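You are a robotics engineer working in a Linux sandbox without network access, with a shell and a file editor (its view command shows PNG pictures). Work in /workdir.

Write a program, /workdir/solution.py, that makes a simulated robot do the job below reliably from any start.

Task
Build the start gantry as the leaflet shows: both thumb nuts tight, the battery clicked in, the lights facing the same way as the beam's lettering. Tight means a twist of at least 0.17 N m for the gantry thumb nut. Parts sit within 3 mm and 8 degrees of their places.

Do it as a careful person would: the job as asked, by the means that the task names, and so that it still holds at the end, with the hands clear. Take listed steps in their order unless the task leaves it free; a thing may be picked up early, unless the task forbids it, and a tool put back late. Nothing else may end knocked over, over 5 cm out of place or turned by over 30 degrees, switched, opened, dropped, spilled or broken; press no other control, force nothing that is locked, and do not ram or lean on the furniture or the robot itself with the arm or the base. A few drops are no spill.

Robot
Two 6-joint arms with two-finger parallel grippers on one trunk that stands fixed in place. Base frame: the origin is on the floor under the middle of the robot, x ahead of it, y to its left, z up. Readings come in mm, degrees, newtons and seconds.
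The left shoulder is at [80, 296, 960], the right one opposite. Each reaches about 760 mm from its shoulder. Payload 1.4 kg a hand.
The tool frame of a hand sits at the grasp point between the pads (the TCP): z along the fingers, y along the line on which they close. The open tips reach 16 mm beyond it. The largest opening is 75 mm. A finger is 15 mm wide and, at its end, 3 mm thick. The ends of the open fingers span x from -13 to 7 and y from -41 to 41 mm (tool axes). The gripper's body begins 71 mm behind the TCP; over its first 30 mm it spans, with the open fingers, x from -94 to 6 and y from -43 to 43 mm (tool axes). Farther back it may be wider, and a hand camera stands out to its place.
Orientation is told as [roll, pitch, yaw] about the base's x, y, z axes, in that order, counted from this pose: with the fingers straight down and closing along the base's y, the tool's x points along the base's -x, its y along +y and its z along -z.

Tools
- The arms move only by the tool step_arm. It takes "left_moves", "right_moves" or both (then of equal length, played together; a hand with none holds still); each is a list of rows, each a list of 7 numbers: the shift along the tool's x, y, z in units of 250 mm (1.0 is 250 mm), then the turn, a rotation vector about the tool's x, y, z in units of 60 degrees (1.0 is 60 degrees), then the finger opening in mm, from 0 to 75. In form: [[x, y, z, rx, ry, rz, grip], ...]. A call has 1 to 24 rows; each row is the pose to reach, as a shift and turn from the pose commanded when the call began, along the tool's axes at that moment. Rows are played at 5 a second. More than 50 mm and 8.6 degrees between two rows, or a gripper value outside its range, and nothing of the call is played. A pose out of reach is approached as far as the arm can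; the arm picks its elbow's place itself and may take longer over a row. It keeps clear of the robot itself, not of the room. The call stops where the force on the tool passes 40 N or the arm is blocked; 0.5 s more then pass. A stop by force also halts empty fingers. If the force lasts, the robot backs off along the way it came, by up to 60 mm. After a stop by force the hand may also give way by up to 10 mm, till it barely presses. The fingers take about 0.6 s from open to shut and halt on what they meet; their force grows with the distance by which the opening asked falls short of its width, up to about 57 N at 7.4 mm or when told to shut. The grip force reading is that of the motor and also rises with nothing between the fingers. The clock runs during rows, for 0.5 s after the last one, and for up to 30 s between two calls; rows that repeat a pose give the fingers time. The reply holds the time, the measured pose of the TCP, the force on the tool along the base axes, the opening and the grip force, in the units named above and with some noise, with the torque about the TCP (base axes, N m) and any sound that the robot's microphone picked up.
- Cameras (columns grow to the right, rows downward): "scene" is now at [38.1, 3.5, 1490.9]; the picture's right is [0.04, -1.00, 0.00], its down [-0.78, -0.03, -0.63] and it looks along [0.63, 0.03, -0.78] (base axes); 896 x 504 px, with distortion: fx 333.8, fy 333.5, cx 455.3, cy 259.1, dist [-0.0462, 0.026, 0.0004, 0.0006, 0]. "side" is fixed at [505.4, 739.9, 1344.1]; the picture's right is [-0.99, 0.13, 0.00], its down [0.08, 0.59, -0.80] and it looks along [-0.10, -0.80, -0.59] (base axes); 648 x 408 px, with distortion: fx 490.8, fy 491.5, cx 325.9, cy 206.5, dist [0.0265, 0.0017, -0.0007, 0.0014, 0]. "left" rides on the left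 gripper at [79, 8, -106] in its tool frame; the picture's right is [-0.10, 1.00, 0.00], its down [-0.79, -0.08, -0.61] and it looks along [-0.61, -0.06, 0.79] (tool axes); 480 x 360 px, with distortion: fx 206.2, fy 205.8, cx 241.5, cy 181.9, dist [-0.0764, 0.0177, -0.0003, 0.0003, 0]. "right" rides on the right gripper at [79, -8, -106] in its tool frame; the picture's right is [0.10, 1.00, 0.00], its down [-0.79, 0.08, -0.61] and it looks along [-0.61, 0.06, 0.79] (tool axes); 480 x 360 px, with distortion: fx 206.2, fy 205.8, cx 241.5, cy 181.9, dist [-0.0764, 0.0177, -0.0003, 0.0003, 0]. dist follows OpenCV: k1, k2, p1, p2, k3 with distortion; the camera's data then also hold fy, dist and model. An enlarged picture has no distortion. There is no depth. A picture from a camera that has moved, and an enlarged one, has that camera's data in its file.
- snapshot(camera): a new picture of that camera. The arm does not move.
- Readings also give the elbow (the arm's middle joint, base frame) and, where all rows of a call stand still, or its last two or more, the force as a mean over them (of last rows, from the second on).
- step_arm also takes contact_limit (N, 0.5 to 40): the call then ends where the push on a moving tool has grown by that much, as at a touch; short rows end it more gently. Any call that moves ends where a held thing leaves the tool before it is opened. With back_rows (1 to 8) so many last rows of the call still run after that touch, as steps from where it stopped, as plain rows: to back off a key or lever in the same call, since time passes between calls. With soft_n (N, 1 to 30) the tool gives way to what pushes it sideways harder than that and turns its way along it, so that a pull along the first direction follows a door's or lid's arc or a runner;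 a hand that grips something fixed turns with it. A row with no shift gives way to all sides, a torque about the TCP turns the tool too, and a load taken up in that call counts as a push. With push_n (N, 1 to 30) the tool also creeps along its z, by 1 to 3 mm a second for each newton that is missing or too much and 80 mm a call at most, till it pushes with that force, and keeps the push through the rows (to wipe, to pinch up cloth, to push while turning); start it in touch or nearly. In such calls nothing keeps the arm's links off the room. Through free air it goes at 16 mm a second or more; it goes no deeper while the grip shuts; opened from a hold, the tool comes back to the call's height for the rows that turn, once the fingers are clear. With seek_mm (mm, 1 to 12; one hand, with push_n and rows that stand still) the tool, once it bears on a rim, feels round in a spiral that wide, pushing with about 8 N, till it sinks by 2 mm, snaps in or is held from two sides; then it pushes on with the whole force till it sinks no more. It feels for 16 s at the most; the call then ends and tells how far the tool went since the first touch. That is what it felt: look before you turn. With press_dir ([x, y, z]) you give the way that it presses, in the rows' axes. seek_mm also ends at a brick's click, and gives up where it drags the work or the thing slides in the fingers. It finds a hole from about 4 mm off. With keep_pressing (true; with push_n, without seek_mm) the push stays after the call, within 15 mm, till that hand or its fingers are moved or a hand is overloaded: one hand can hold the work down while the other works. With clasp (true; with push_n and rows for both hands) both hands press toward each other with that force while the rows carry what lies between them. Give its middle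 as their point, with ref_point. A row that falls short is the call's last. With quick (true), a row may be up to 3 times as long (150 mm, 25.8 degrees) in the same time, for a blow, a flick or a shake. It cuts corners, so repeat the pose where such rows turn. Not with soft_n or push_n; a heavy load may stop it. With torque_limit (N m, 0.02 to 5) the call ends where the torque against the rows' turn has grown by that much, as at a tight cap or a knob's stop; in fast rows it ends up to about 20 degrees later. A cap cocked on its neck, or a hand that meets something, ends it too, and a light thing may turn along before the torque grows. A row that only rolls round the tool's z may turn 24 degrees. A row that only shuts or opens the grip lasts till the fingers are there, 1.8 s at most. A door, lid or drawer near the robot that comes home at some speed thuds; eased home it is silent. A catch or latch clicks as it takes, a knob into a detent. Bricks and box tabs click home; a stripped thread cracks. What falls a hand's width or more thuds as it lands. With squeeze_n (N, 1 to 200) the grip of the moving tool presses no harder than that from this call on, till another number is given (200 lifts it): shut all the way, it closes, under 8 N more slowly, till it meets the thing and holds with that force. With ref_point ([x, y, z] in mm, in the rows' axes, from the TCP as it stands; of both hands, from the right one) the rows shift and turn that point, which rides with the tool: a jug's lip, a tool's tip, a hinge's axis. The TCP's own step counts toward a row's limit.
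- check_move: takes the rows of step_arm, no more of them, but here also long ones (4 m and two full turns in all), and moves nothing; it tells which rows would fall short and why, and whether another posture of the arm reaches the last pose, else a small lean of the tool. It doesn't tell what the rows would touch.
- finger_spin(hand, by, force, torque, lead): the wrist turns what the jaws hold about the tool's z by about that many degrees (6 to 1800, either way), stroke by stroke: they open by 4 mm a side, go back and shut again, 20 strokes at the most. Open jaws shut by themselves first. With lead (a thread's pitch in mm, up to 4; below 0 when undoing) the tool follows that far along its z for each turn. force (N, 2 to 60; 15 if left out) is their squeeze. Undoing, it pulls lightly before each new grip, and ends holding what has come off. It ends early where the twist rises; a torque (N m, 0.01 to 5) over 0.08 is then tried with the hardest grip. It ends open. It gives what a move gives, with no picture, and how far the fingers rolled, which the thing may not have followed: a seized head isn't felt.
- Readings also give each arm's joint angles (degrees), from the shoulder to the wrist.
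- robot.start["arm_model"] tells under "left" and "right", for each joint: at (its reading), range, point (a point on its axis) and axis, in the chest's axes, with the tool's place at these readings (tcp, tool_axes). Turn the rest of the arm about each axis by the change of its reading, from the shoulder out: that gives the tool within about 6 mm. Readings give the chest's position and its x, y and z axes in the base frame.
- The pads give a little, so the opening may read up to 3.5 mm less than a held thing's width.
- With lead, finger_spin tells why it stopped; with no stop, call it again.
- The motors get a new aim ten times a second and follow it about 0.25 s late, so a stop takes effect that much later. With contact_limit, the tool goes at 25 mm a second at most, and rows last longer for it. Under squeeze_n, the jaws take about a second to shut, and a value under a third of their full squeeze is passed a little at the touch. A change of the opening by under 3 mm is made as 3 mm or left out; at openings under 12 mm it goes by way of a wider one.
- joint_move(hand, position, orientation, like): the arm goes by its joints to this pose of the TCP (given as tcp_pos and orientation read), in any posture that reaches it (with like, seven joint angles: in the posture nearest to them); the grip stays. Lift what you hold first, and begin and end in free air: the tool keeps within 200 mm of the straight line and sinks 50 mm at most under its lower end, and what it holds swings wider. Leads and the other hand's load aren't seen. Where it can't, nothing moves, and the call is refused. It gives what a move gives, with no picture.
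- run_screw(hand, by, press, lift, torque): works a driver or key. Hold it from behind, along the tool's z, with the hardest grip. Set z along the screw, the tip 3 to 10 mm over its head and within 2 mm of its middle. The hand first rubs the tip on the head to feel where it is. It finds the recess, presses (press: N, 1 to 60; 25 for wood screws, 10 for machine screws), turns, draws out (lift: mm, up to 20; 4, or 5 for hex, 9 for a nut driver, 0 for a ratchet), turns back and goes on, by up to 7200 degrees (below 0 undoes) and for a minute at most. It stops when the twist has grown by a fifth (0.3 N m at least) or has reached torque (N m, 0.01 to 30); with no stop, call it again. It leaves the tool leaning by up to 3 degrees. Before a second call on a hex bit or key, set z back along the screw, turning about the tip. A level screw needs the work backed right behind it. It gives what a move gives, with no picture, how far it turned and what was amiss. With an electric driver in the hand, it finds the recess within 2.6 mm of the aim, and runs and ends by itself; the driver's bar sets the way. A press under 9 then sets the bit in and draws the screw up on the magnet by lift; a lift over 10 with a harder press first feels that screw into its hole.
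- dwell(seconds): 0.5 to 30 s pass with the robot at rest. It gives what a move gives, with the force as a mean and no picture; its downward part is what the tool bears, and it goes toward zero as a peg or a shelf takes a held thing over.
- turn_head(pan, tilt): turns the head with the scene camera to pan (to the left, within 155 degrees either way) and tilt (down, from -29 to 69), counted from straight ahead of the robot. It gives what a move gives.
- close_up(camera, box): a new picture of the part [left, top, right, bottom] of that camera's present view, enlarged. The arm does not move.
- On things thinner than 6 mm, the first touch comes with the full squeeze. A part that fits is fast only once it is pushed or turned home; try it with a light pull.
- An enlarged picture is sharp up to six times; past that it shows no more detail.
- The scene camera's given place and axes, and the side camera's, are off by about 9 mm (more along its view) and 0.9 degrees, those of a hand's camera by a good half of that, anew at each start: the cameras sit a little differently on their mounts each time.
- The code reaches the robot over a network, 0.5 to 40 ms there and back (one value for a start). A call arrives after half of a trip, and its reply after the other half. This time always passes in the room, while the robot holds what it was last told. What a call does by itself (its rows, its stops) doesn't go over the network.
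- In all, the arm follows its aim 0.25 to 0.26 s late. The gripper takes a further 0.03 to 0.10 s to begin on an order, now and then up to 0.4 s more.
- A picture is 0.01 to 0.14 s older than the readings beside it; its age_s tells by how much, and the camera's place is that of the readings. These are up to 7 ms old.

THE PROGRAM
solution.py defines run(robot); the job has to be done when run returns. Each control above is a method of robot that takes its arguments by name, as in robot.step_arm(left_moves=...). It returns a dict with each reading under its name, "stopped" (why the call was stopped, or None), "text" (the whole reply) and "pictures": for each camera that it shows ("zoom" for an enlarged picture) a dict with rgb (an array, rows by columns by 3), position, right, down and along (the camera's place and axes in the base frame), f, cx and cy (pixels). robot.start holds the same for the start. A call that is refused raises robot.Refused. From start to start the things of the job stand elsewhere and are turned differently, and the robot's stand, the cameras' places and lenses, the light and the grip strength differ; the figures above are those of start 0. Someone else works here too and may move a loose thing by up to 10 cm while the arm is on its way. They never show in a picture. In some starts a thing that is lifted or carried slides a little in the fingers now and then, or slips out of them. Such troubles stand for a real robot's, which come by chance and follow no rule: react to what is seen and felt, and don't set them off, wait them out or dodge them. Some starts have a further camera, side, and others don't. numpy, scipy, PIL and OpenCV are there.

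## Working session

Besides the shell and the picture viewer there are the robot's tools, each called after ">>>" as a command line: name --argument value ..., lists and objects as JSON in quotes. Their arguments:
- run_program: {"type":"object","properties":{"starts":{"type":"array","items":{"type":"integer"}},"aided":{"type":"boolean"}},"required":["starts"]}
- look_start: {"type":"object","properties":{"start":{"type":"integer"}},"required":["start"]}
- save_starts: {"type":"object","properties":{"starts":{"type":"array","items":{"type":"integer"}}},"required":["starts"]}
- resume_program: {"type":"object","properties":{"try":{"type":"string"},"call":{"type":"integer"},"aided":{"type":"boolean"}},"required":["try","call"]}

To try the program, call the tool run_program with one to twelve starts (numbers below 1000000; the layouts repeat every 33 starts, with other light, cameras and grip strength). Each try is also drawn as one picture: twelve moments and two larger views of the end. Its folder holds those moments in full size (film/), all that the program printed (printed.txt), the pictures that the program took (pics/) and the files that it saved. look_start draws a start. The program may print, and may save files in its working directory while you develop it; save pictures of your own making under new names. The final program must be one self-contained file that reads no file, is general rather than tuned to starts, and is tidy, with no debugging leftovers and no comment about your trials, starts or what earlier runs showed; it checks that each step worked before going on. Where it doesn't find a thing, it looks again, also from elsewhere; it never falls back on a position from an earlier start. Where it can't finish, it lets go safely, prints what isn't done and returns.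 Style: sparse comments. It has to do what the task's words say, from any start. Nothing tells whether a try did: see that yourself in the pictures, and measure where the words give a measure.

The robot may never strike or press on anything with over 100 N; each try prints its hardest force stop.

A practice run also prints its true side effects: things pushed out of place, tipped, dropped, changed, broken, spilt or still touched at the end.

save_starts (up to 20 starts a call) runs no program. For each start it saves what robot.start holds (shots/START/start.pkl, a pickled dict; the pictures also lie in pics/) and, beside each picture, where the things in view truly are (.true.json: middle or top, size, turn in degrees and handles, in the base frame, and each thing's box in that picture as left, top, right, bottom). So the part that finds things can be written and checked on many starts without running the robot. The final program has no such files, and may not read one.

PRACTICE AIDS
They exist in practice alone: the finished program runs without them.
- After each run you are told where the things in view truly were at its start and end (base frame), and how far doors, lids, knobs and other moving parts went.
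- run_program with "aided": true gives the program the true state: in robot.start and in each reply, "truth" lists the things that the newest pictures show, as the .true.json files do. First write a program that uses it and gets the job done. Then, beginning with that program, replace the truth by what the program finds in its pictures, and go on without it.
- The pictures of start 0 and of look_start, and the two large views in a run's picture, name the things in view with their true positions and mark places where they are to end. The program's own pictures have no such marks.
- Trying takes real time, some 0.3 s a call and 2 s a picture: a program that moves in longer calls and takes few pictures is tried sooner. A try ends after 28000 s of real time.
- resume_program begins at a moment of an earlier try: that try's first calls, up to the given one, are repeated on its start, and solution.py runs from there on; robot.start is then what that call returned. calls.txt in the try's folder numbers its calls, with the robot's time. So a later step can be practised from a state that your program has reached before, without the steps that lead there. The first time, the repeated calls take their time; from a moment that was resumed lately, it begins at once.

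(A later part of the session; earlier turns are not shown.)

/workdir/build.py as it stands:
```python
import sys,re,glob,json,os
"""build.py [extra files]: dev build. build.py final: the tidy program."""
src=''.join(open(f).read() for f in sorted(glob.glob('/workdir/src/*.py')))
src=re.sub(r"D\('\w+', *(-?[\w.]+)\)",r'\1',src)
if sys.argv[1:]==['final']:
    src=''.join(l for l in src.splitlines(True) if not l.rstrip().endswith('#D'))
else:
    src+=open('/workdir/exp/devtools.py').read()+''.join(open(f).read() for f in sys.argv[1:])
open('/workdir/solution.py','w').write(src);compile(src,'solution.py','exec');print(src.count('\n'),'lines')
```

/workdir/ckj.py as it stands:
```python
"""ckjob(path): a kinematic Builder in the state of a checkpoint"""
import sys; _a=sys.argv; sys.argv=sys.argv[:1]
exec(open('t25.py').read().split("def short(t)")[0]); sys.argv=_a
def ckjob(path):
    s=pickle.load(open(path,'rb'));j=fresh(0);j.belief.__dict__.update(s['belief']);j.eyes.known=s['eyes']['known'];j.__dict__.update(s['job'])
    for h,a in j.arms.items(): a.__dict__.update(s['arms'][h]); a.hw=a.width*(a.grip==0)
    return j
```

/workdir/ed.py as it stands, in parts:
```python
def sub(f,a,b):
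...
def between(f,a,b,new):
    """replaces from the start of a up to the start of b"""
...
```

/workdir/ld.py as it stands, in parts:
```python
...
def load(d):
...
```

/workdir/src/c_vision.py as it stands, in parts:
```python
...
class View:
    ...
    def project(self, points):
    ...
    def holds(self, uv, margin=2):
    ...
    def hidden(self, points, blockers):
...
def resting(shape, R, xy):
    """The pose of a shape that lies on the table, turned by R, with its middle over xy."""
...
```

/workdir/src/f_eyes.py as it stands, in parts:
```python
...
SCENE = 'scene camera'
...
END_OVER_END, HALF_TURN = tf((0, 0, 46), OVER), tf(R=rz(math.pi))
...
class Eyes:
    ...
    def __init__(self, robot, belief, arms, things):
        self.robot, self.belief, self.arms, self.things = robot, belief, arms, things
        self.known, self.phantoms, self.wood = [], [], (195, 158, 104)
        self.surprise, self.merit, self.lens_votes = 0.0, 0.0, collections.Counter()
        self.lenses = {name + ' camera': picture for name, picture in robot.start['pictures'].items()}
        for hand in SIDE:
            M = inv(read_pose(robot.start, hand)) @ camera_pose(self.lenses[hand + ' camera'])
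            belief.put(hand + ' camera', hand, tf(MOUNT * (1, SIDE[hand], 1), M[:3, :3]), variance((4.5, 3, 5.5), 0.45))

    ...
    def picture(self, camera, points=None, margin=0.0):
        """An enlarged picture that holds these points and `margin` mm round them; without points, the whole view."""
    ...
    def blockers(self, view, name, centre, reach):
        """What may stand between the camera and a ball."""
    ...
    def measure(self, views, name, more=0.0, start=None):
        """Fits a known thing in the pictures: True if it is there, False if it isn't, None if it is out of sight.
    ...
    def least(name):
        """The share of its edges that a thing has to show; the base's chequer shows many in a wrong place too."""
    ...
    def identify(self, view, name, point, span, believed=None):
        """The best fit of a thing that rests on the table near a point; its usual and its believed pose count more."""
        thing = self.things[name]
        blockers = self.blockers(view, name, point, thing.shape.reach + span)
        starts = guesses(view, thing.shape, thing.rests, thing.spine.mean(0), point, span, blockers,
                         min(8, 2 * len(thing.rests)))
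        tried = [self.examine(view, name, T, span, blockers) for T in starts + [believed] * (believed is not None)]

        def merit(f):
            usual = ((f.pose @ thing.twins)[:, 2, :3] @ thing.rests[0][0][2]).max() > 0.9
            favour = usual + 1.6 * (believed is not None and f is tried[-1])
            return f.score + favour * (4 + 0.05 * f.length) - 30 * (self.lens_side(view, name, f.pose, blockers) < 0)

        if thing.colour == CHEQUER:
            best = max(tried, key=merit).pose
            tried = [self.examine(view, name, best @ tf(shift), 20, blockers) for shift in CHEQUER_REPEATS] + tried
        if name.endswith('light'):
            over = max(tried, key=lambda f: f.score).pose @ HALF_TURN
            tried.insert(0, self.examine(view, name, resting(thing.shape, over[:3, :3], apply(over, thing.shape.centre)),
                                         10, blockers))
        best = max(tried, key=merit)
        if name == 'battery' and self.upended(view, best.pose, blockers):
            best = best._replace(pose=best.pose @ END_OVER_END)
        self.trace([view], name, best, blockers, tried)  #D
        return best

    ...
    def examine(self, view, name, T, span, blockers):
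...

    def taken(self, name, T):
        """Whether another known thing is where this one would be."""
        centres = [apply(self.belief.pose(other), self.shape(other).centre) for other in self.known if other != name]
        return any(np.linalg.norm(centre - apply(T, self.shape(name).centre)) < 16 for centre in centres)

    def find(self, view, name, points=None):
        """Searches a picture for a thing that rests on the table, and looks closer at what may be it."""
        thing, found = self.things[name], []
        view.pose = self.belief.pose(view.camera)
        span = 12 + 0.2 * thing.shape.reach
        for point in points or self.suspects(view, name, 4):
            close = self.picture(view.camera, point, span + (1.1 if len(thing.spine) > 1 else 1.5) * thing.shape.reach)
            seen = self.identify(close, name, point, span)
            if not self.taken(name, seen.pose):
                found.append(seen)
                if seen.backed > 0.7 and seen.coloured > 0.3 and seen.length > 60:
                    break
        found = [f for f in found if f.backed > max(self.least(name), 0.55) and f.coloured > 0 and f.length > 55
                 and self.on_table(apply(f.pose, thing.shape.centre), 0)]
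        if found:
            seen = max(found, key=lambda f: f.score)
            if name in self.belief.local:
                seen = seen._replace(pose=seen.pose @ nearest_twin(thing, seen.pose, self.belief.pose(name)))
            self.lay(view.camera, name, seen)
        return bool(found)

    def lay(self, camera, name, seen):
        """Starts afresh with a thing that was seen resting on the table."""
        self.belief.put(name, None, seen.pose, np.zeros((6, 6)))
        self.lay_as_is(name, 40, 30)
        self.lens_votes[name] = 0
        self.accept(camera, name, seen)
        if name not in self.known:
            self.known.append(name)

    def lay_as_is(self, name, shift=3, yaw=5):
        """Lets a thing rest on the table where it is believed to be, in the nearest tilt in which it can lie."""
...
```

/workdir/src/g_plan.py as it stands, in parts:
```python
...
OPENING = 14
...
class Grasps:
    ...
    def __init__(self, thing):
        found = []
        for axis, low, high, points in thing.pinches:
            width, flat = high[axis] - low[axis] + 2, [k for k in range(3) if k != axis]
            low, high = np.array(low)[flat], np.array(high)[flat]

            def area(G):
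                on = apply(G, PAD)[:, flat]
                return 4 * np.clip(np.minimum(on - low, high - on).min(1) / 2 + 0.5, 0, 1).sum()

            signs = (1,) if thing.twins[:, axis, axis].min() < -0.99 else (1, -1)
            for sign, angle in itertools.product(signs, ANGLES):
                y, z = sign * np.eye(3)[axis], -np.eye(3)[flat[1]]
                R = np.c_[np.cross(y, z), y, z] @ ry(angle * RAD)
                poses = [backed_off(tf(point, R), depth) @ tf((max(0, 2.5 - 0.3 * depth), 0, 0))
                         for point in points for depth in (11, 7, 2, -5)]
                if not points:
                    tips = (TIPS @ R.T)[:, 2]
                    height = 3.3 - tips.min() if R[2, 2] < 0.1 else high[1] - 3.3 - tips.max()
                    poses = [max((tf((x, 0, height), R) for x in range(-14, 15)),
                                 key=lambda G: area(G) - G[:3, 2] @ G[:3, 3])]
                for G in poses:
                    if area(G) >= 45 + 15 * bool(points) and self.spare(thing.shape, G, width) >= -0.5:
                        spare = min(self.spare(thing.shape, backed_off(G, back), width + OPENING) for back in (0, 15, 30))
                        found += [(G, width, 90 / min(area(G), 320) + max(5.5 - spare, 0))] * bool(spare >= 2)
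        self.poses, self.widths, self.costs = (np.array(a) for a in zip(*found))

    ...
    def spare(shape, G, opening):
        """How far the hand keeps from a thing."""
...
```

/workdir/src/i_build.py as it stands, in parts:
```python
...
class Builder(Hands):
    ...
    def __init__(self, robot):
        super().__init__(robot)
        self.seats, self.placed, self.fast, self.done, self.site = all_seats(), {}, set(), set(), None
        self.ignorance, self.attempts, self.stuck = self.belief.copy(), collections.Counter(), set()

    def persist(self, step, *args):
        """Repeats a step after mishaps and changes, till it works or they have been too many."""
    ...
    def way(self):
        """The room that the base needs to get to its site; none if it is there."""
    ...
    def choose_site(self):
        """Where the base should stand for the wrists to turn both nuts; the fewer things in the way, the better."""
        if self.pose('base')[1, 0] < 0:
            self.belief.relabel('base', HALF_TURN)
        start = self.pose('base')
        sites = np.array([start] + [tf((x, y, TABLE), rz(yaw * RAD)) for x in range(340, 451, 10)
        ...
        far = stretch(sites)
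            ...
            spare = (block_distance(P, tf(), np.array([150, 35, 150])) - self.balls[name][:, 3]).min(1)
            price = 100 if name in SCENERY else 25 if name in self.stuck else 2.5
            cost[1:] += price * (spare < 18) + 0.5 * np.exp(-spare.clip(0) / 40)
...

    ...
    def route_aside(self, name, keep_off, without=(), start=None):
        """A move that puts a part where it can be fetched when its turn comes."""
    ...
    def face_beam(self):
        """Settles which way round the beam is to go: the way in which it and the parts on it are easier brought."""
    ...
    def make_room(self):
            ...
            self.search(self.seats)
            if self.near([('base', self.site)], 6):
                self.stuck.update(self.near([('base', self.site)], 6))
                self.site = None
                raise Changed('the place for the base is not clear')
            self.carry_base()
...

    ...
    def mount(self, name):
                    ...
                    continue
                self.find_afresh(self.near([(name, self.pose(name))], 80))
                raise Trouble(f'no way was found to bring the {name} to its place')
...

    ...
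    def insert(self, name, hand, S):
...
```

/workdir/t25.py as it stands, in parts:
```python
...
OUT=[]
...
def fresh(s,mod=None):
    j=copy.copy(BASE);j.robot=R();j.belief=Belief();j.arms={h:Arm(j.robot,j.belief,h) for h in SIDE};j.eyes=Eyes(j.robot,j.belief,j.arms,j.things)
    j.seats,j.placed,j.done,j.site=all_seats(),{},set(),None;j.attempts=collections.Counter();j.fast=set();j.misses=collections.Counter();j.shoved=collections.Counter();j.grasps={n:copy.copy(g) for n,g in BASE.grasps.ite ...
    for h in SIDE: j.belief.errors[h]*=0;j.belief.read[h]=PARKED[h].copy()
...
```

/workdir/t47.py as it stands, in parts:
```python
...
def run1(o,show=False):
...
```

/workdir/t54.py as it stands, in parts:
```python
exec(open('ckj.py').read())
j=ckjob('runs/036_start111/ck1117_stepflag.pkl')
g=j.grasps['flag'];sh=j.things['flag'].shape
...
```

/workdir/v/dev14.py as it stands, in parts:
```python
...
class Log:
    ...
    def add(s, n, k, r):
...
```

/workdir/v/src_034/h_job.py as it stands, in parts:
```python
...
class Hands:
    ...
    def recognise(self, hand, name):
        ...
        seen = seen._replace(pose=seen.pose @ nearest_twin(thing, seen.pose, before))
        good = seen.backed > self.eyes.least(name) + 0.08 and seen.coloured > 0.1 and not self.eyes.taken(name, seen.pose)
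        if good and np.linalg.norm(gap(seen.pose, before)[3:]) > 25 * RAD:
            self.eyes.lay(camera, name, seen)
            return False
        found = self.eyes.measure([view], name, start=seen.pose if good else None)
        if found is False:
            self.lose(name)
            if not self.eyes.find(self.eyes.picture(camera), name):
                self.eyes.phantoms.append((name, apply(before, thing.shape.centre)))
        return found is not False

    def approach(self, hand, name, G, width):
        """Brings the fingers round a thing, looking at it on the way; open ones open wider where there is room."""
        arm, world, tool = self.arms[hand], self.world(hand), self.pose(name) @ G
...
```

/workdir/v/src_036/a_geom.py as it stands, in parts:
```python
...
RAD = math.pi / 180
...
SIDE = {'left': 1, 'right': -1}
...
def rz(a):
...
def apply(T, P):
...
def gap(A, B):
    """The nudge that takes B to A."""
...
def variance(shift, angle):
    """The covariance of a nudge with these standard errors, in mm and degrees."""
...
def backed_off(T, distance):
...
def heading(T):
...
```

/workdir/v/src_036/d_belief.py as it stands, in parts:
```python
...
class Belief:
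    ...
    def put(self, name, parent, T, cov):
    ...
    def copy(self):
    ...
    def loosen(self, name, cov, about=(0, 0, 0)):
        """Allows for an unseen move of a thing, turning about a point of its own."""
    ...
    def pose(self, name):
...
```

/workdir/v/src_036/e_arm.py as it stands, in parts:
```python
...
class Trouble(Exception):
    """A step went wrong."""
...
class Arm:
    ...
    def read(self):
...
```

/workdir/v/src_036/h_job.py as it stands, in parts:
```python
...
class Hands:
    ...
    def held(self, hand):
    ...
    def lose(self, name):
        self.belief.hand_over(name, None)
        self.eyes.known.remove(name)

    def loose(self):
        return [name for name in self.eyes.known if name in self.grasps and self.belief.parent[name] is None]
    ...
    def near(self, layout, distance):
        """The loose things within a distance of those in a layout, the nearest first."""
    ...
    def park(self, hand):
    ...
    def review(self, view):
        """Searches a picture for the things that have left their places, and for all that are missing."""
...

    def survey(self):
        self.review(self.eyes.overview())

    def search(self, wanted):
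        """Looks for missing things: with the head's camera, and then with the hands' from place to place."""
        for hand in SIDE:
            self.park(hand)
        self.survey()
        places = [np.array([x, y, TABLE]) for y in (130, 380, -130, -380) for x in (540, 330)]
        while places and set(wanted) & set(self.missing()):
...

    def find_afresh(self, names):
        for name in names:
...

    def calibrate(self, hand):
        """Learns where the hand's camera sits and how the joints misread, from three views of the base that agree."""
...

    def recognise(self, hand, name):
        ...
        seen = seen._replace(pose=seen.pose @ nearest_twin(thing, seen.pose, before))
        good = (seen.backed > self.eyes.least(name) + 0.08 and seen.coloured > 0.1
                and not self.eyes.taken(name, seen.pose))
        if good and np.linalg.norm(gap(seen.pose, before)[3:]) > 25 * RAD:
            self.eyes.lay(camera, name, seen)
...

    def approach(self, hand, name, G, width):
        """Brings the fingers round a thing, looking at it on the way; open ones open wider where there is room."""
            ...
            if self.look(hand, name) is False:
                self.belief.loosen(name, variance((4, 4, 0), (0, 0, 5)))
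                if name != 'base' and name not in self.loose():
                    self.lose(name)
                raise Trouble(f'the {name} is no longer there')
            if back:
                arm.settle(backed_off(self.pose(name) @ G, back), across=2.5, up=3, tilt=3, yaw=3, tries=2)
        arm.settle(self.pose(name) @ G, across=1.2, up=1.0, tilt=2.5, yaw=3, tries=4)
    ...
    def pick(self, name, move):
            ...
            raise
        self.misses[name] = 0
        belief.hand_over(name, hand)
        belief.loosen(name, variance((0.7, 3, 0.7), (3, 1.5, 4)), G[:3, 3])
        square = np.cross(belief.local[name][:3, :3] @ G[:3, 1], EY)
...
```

View /workdir/runs/035_start110/film.png

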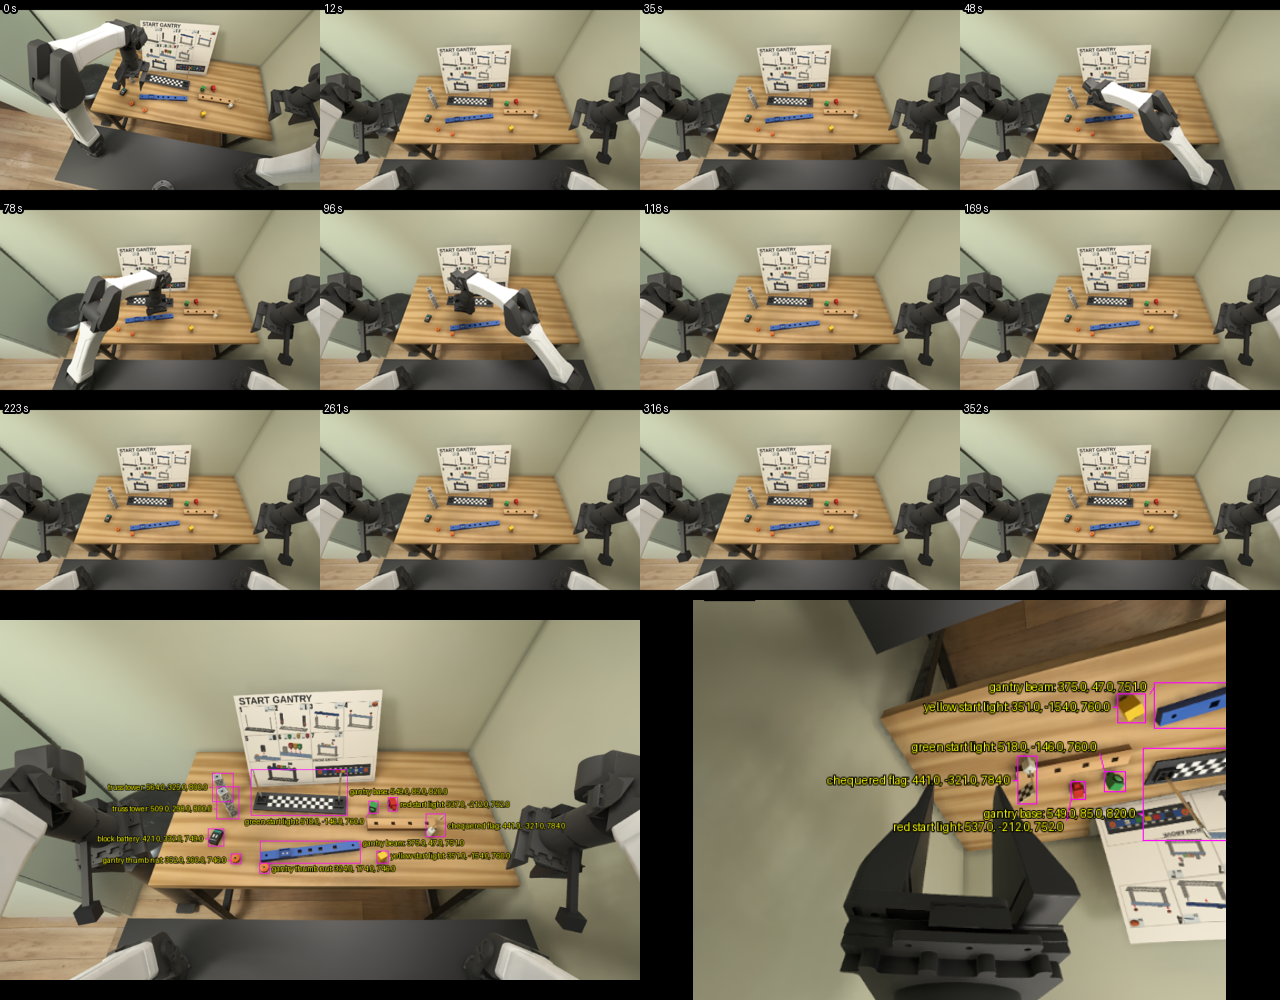

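```bash
cd /workdir && cat > t56.py <<'E'
exec(open('ckj.py').read())
import glob
for s,xy,yaw in ((110,(375,47),-83),(120,(429,2),-96)):
    j=ckjob(glob.glob(f'runs/036_start{s}/ck*make_room*')[0])
    T=j.pose('beam');print('beam',T[:3,3].round(),heading(T)/RAD,T[2,:3].round(1),'base',j.pose('base')[:3,3].round())
    j.site=j.choose_site();j.face_beam();print(OUT[-2:])
    for R,_ in j.things['beam'].rests:
      for flip in (0,180):
        j.belief.put('beam',None,resting(j.things['beam'].shape,rz((yaw+flip)*RAD)@R,xy),np.eye(6)*1e-6)
        m=j.route_aside('beam',j.way());print(R[2].round(),flip,m and (m.hand,round(m.cost,1),m.stop[:3,3].round()))
E
python3 t56.py; sed -n '50,90p' runs/035_start110/calls.txt | awk '{printf "%s:%s:%s ", $1,$2,$4}'; ls runs/035_start110/pics | grep png | tr '\n' ' ' | cut -c1-1500
```

```text
beam [417.  86. 740.] -82.2568116487648 [0. 0. 1.] base [543.  90. 740.]
['site [390.  40.] 85 cost 8.6 from [543.41  89.99]', 'site beam [43.39 39.85]']
[0. 0. 1.] 0 ('left', np.float64(6.4), array([460., 420., 740.]))
[0. 0. 1.] 180 ('right', np.float64(7.1), array([ 360., -340.,  740.]))
[ 0. -1.  0.] 0 None
[ 0. -1.  0.] 180 None
[0. 1. 0.] 0 None
[0. 1. 0.] 180 None
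[ 0.  0. -1.] 0 None
[ 0.  0. -1.] 180 None
50:63.4:step_arm 51:64.2:step_arm 52:64.9:joint_move 53:64.9:close_up 54:65.0:close_up 55:78.2:step_arm 56:79.0:joint_move 57:79.0:close_up 58:80.2:close_up 59:82.6:step_arm 60:82.6:close_up 61:83.6:step_arm 62:84.5:step_arm 63:84.6:close_up 64:88.9:step_arm 65:89.6:joint_move 66:89.6:close_up 67:96.1:step_arm 68:96.8:joint_move 69:96.8:close_up 70:99.1:close_up 71:99.3:close_up 72:100.7:close_up 73:101.8:close_up 74:104.1:step_arm 75:105.0:step_arm 76:105.0:close_up 77:109.9:step_arm 78:110.6:joint_move 79:110.7:close_up 80:117.6:close_up 81:118.7:step_arm 82:119.6:step_arm 83:119.6:close_up 84:119.8:close_up 85:134.0:close_up 86:135.1:step_arm 87:136.1:step_arm 88:136.1:close_up 89:136.3:close_up 90:150.7:close_up 000_left.png 000_right.png 000_scene.png 000_side.png 005_scene.png 006_zoom.png 007_zoom.png 008_zoom.png 009_zoom.png 010_zoom.png 011_zoom.png 012_zoom.png 013_zoom.png 014_zoom.png 015_zoom.png 016_zoom.png 017_zoom.png 018_zoom.png 019_zoom.png 021_zoom.png 022_zoom.png 023_zoom.png 026_zoom.png 027_zoom.png 032_zoom.png 033_zoom.png 037_zoom.png 038_zoom.png 045_zoom.png 046_zoom.png 052_zoom.png 053_zoom.png 056_zoom.png 057_zoom.png 062_zoom.png 063_zoom.png 067_zoom.png 068_zoom.png 070_zoom.png 074_zoom.png 078_zoom.png 082_zoom.png 083_zoom.png 084_zoom.png 085_zoom.png 086_zoom.png 090_zoom.png 094_zoom.png 095_zoom.png 099_zoom.png 100_zoom.png 101_zoom.png 105_zoom.png 106_zoom.png 107_zoom.png 111_zoom.png 112_zoom.png 113_zoom.png 117_zoom.png 118_zoom.png 119_zoom.png 123_zoom.png 124_zoom.png 125_zoom.png 129_zoom.png 130_zoom.png 131_zoom.png 135_zoom.png 136_zoom.png 137_zoom.png 141_zoom.png 142_zoom.png 143_zoom.png 147_zoom.png 148_zoom.png 149_zoom.png 153_zoom.png 154_zoom.png 155_zoom.png 159_zoom.png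 160_zoom.png 161_zoom.png 165_zoom.png 166_zoom.png 167_zoom.png 171_zoom.png 172_zoom.png 173_zoom.png Traceback (most recent call last):
  File "/workdir/t56.py", line 4, in <module>
    j=ckjob(glob.glob(f'runs/036_start{s}/ck*make_room*')[0])
  File "<string>", line 5, in ckjob
  File "<string>", line 61, in fresh
TypeError: 'numpy.ndarray' object is not callable
```

```bash
cd /workdir && python3 mt.py 035:110 pics/062_zoom.png pics/067_zoom.png pics/068_zoom.png pics/070_zoom.png pics/074_zoom.png pics/078_zoom.png pics/082_zoom.png pics/083_zoom.png pics/084_zoom.png pics/085_zoom.png pics/086_zoom.png pics/094_zoom.png
```

```text
(no output)
```

View /workdir/v/m.png

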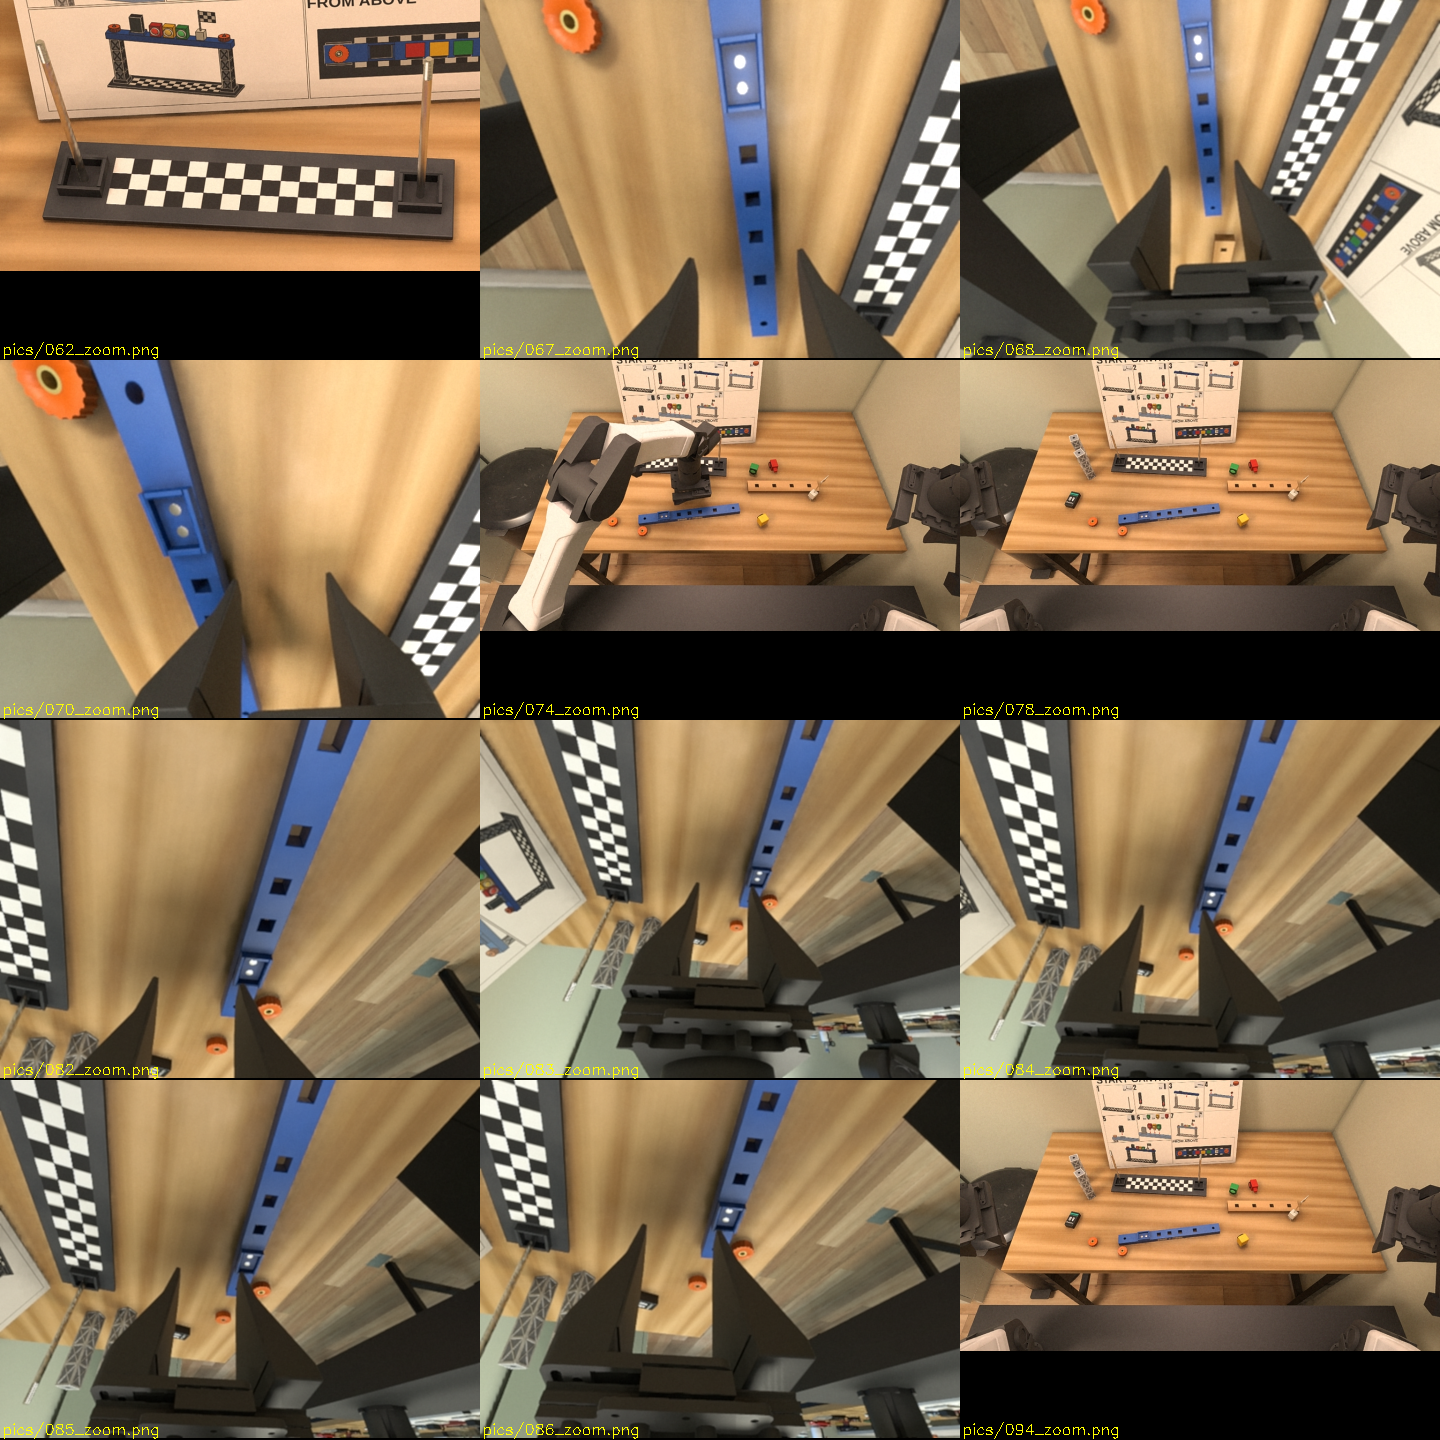

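```bash
cd /workdir && cat > p1.py <<'E'
from ed import *
sub('f_eyes.py',"""        self.known, self.phantoms, self.wood = [], [], (195, 158, 104)
""","""        self.known, self.doubted, self.phantoms, self.wood = [], set(), [], (195, 158, 104)
""")
sub('f_eyes.py',"""            if not self.taken(name, seen.pose):
                found.append(seen)
""","""            if self.credible(close, name, seen.pose):
                found.append(seen)
""")
between('f_eyes.py',"    def taken(self","    def find(self",'''    def credible(self, view, name, T):
        """Whether no other known thing is where this one would be, and a hand's camera would see most of it."""
        shape = self.shape(name)
        centre = apply(T, shape.centre)
        centres = [apply(self.belief.pose(other), self.shape(other).centre) for other in self.known if other != name]
        P = apply(T, shape.skin[::7, :3])
        shown = view.holds(view.project(P)[0]) & ~view.hidden(P, self.blockers(view, name, centre, shape.reach))
        return (all(np.linalg.norm(other - centre) >= 16 for other in centres)
                and (view.camera == SCENE or shown.mean() > (0.9 if shape.reach > 100 else 0.6)))

''')
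sub('f_eyes.py',"""        self.lens_votes[name] = 0
""","""        self.lens_votes[name] = 0
        self.doubted.discard(name)
""")
sub('h_job.py',"""        self.eyes.known.remove(name)
""","""        self.eyes.known.remove(name)
        self.eyes.doubted.discard(name)
""")
sub('h_job.py',"""    def survey(self):
        self.review(""","""    def survey(self):
        \"\"\"Looks over the table; things in doubt are searched for afresh, with the empty hands out of the way.\"\"\"
        doubted = [name for name in self.loose() if name in self.eyes.doubted]
        for hand in SIDE:
            if doubted and not self.held(hand):
                self.park(hand)
        for name in doubted:
            self.lose(name)
        self.review(""")
between('h_job.py',"    def find_afresh(","    def calibrate(","")
between('h_job.py',"""        good = (seen.backed > self.eyes.least(name) + 0.08""","    def approach(",'''        good = seen.backed > self.eyes.least(name) + 0.08 and seen.coloured > 0.1
        if good and np.linalg.norm(gap(seen.pose, before)[3:]) > 25 * RAD:
            if self.eyes.credible(view, name, seen.pose):
                self.eyes.lay(camera, name, seen)
                return False
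            good = False
        found = self.eyes.measure([view], name, start=seen.pose if good else None)
        if found is False and not self.eyes.find(self.eyes.picture(camera), name):
            self.eyes.doubted.add(name)
            self.eyes.phantoms.append((name, apply(before, thing.shape.centre)))
        return found is not False

''')
sub('h_job.py',"""                self.belief.loosen(name, variance((4, 4, 0), (0, 0, 5)))
                if name != 'base' and name not in self.loose():
                    self.lose(name)
""","""                self.belief.loosen(name, variance((4, 4, 0), (0, 0, 5)))
                if name in self.loose():
                    self.eyes.doubted.add(name)
                elif name != 'base':
                    self.lose(name)
""")
sub('h_job.py',"""            self.belief.loosen(name, variance((4, 4, 0), (0, 0, 5)))
            raise Trouble(f'the fingers did not shut on the {name}')""","""            self.belief.loosen(name, variance((4, 4, 0), (0, 0, 5)))
            self.eyes.doubted.add(name)
            raise Trouble(f'the fingers did not shut on the {name}')""")
sub('h_job.py',"""        self.misses[name] = 0
""","""        self.misses[name] = 0
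        self.eyes.doubted.discard(name)
""")
sub('i_build.py',"""            if self.near([('base', self.site)], 6):
                self.stuck.update(self.near([('base', self.site)], 6))
                self.site = None
""","""            left = self.near([('base', self.site)], 6)
            if left:
                self.eyes.doubted.update(left)
                self.stuck.update(left)
                self.site = None
""")
sub('i_build.py',"self.find_afresh(self.near([(name, self.pose(name))], 80))","self.eyes.doubted.update(self.near([(name, self.pose(name))], 80))")
sub('i_build.py',"25 if name in self.stuck else 2.5","25 if self.stuck[name] > 1 else 2.5")
sub('i_build.py',"self.ignorance, self.attempts, self.stuck = self.belief.copy(), collections.Counter(), set()","self.ignorance, self.attempts, self.stuck = self.belief.copy(), collections.Counter(), collections.Counter()")
E
python3 p1.py; grep -n "taken(" src/*.py; grep -n "stuck\|find_afresh" src/*.py t25.py ckj.py exp/e1[14].py | cut -c1-160; cat all25.sh; cat exp/e14.py exp/e11.py | cut -c1-200
```

```text
src/i_build.py:53:        self.ignorance, self.attempts, self.stuck = self.belief.copy(), collections.Counter(), collections.Counter()
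src/i_build.py:123:            price = 100 if name in SCENERY else 25 if self.stuck[name] > 1 else 2.5
src/i_build.py:296:                self.stuck.update(left)
#!/bin/bash
# all25.sh [suffix]: offline run of all layouts
export OMP_NUM_THREADS=1 OPENBLAS_NUM_THREADS=1
timeout 570 python3 t25.py $(for s in $(seq 0 2 32); do echo $s$1; done) > v/a.txt 2>&1 &
timeout 570 python3 t25.py $(for s in $(seq 1 2 32); do echo $s$1; done) > v/b.txt 2>&1; wait
cat v/a.txt v/b.txt | sort -n | sed -E 's/no way was found to bring the/noway/g; s/ to its place//g; s/TROUBLE/T/g' > v/c.txt
grep ' ok .*\[\]' v/c.txt | awk '{printf "%s(%s,%ss) ",$1,$4,$6}'; echo; grep -v ' ok .*\[\]' v/c.txt | cut -c1-260
CK, FIRST, UPTO = '/workdir/runs/033_start90/ck1139_over.pkl', 'battery', 'battery'
def run(robot):
    r, j = resumed(robot, CK); j.shoved.clear()
    try:
        names = list(j.seats)
        for name in names[names.index(FIRST):names.index(UPTO) + 1]: j.persist(j.step, name)
        for hand in SIDE: j.park(hand)
    except Trouble as e: print('GAVE UP', e)
    except Exception: print(traceback.format_exc()[-900:])
    r.save()

_run, _Builder = run, Builder
class TimeUp(BaseException): pass
_add = Log.add
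def _capped(s, n, k, r):
    _add(s, n, k, r)
    if s.t > 2700: raise TimeUp
Log.add = _capped
def run(robot):
    r = Log(robot); t0 = time.process_time()
    try: _run(r)
    except TimeUp: print('TIME CAP')
    except Exception: print(traceback.format_exc()[-600:])
    r.save(); print('t', round(r.t), 'cpu', round(time.process_time() - t0))
```

```bash
cd /workdir && cat > p1.py <<'E'
from ed import *
between('f_eyes.py',"    def credible(self","    def find(self",'''    def taken(self, name, T):
        """Whether another known thing is where this one would be."""
        centres = [apply(self.belief.pose(other), self.shape(other).centre) for other in self.known if other != name]
        return any(np.linalg.norm(centre - apply(T, self.shape(name).centre)) < 16 for centre in centres)

    def shows_enough(self, view, name, T):
        """Whether a picture would hold enough of a thing to tell how it lies."""
        shape = self.shape(name)
        P, blockers = apply(T, shape.skin[::7, :3]), self.blockers(view, name, apply(T, shape.centre), shape.reach)
        shown = view.holds(view.project(P)[0]) & ~view.hidden(P, blockers)
        return view.camera == SCENE or shown.mean() > (0.9 if shape.reach > 100 else 0.6)

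''')
sub('f_eyes.py',"if self.credible(close, name, seen.pose):","if not self.taken(name, seen.pose) and self.shows_enough(close, name, seen.pose):")
sub('h_job.py',"""        good = seen.backed > self.eyes.least(name) + 0.08 and seen.coloured > 0.1
""","""        good = (seen.backed > self.eyes.least(name) + 0.08 and seen.coloured > 0.1
                and not self.eyes.taken(name, seen.pose))
""")
sub('h_job.py',"self.eyes.credible(view, name, seen.pose)","self.eyes.shows_enough(view, name, seen.pose)")
E
python3 p1.py; sed -i 's/j.attempts=collections.Counter();/j.attempts=collections.Counter();j.stuck=collections.Counter();/' t25.py; python3 build.py final && python3 lint.py; ./all25.sh
```

```text
2981 lines
long 1485 121 tried.insert(0, self.examine(view, name, resting(thing.shape
long 1794 122 spare = min(self.spare(thing.shape, backed_off(G, back), wid
used once: []
attrs never read: []
methods never called: []
self attrs undefined: set()
1(13,33s) 2(14,15s) 4(15,28s) 5(14,44s) 6(16,27s) 7(12,16s) 8(14,17s) 9(12,14s) 10(13,18s) 11(16,25s) 12(15,20s) 13(14,11s) 14(15,19s) 15(16,20s) 16(13,12s) 17(11,7s) 18(14,15s) 19(14,18s) 20(12,9s) 21(15,22s) 22(13,13s) 23(15,20s) 25(13,19s) 26(13,15s) 27(14,17s) 28(13,10s) 29(12,10s) 30(13,18s) 31(15,22s) 32(14,26s) 
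0 ok picks 16 cpu 24 ['leaving battery None', 'shove battery L 12 t55 by [-42 73 0 ] 4']
The battery clicked in.
The battery clicked in.
The battery clicked in.
The battery clicked in.
The battery clicked in.
The battery clicked in.
The battery clicked in.
The battery clicked in.
The battery clicked in.
The battery clicked in.
The battery clicked in.
The battery clicked in.
The battery clicked in.
The battery clicked in.
The battery clicked in.
The battery clicked in.
The battery clicked in.
The battery clicked in.
The battery clicked in.
The battery clicked in.
The battery clicked in.
The battery clicked in.
The battery clicked in.
The battery clicked in.
The battery clicked in.
The battery clicked in.
The battery clicked in.
The battery clicked in.
The battery clicked in.
The battery clicked in.
The battery clicked in.
The battery clicked in.
The battery clicked in.
3 ok picks 16 cpu 14 ['leaving nut 2 None', 'shove nut 2 L 21 t55 by [-38 22 0 ] 4']
24 ok picks 18 cpu 21 ['leaving beam None', 'leaving nut 1 None', 'shove beam L 5 t45 by [-80 46 0 ] 3', 'shove nut 1 L 6 t62 by [-80 46 0 ] 3']
```

```bash
cd /workdir && cat > p1.py <<'E'
from ed import *
sub('f_eyes.py',"""            over = max(tried, key=lambda f: f.score).pose @ HALF_TURN
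            tried.insert(0, self.examine(view, name, resting(thing.shape, over[:3, :3], apply(over, thing.shape.centre)),
                                         10, blockers))
""","""            over = max(tried, key=lambda f: f.score).pose @ HALF_TURN
            over = resting(thing.shape, over[:3, :3], apply(over, thing.shape.centre))
            tried.insert(0, self.examine(view, name, over, 10, blockers))
""")
sub('g_plan.py',"spare = min(self.spare(thing.shape, backed_off(G, back), width + OPENING) for back in (0, 15, 30))","spare = min(self.spare(thing.shape, backed_off(G, by), width + OPENING) for by in (0, 15, 30))")
E
python3 p1.py; cat > t57.py <<'E'
from t47 import *
L=[o for o in pickle.load(open('v/set_036_start111_lf.pkl','rb')) if o['name']=='flag' and o['fn']=='identify']
for o in L[2:14]:
    x=run1(o)
    if x:
        f,off,r,v,_=x;print(o['k0'],v.camera[:5],f'b{f.backed:.2f} c{f.coloured:.2f} L{f.length:.0f}',f.pose[2,:3].round(2),f.pose[:3,3].round())
        if f.backed>.7: T=f.pose
pickle.dump(T,open('/tmp/T.pkl','wb'))
E
python3 t57.py; cat > t58.py <<'E'
exec(open('ckj.py').read())
j=ckjob('runs/036_start111/ck1117_stepflag.pkl')
j.belief.put('flag',None,pickle.load(open('/tmp/T.pkl','rb')),np.eye(6)*1e-6);j.eyes.lay_as_is('flag');print(j.pose('flag').round(2))
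try: j.persist(j.step,'flag')
except Trouble as e: print(e)
print(OUT)
E
python3 t58.py
```

```text
123 right b0.12 c0.29 L262 [ 0. -1. -0.] [ 317. -283.  749.]
125 right b0.84 c0.78 L460 [-0.88  0.    0.48] [ 342. -303.  743.]
126 right b0.54 c-0.25 L384 [-0.02  0.04  1.  ] [ 269. -279.  740.]
127 right b0.39 c0.65 L201 [ 1.   -0.01 -0.  ] [ 620. -256.  749.]
128 right b0.56 c0.33 L31 [-0.88 -0.    0.48] [ 422. -481.  744.]
129 scene b0.84 c0.87 L462 [-0.87  0.    0.49] [ 343. -302.  744.]
130 scene b0.13 c-0.70 L133 [0.   0.01 1.  ] [ 288. -283.  740.]
131 scene b0.24 c-0.19 L43 [0. 1. 0.] [ 507. -620.  749.]
132 scene b0.25 c0.68 L84 [-0.88  0.    0.48] [ 246. -601.  744.]
134 right b0.84 c0.74 L460 [-0.88  0.    0.48] [ 344. -304.  744.]
135 right b0.00 c0.00 L0 [0. 0. 1.] [ 562. -648.  740.]
136 right b0.00 c0.00 L0 [0. 0. 1.] [ 594. -640.  740.]
[[  -0.45   -0.33   -0.83  344.27]
 [   0.16   -0.94    0.29 -304.46]
 [  -0.88    0.      0.48  744.39]
 [   0.      0.      0.      1.  ]]
['== flag: right cost 12.6 tilt 16 stop [ 352.93 -247.75  740.  ]', '== flag: right cost 2.0 tilt 30 stop None']
```

```bash
cd /workdir && python3 build.py final && python3 lint.py && cp solution.py v/final_037.py && python3 build.py exp/e11.py && rm -rf v/src_037 && cp -r src v/src_037
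```

```text
2981 lines
used once: []
attrs never read: []
methods never called: []
self attrs undefined: set()
3092 lines
```

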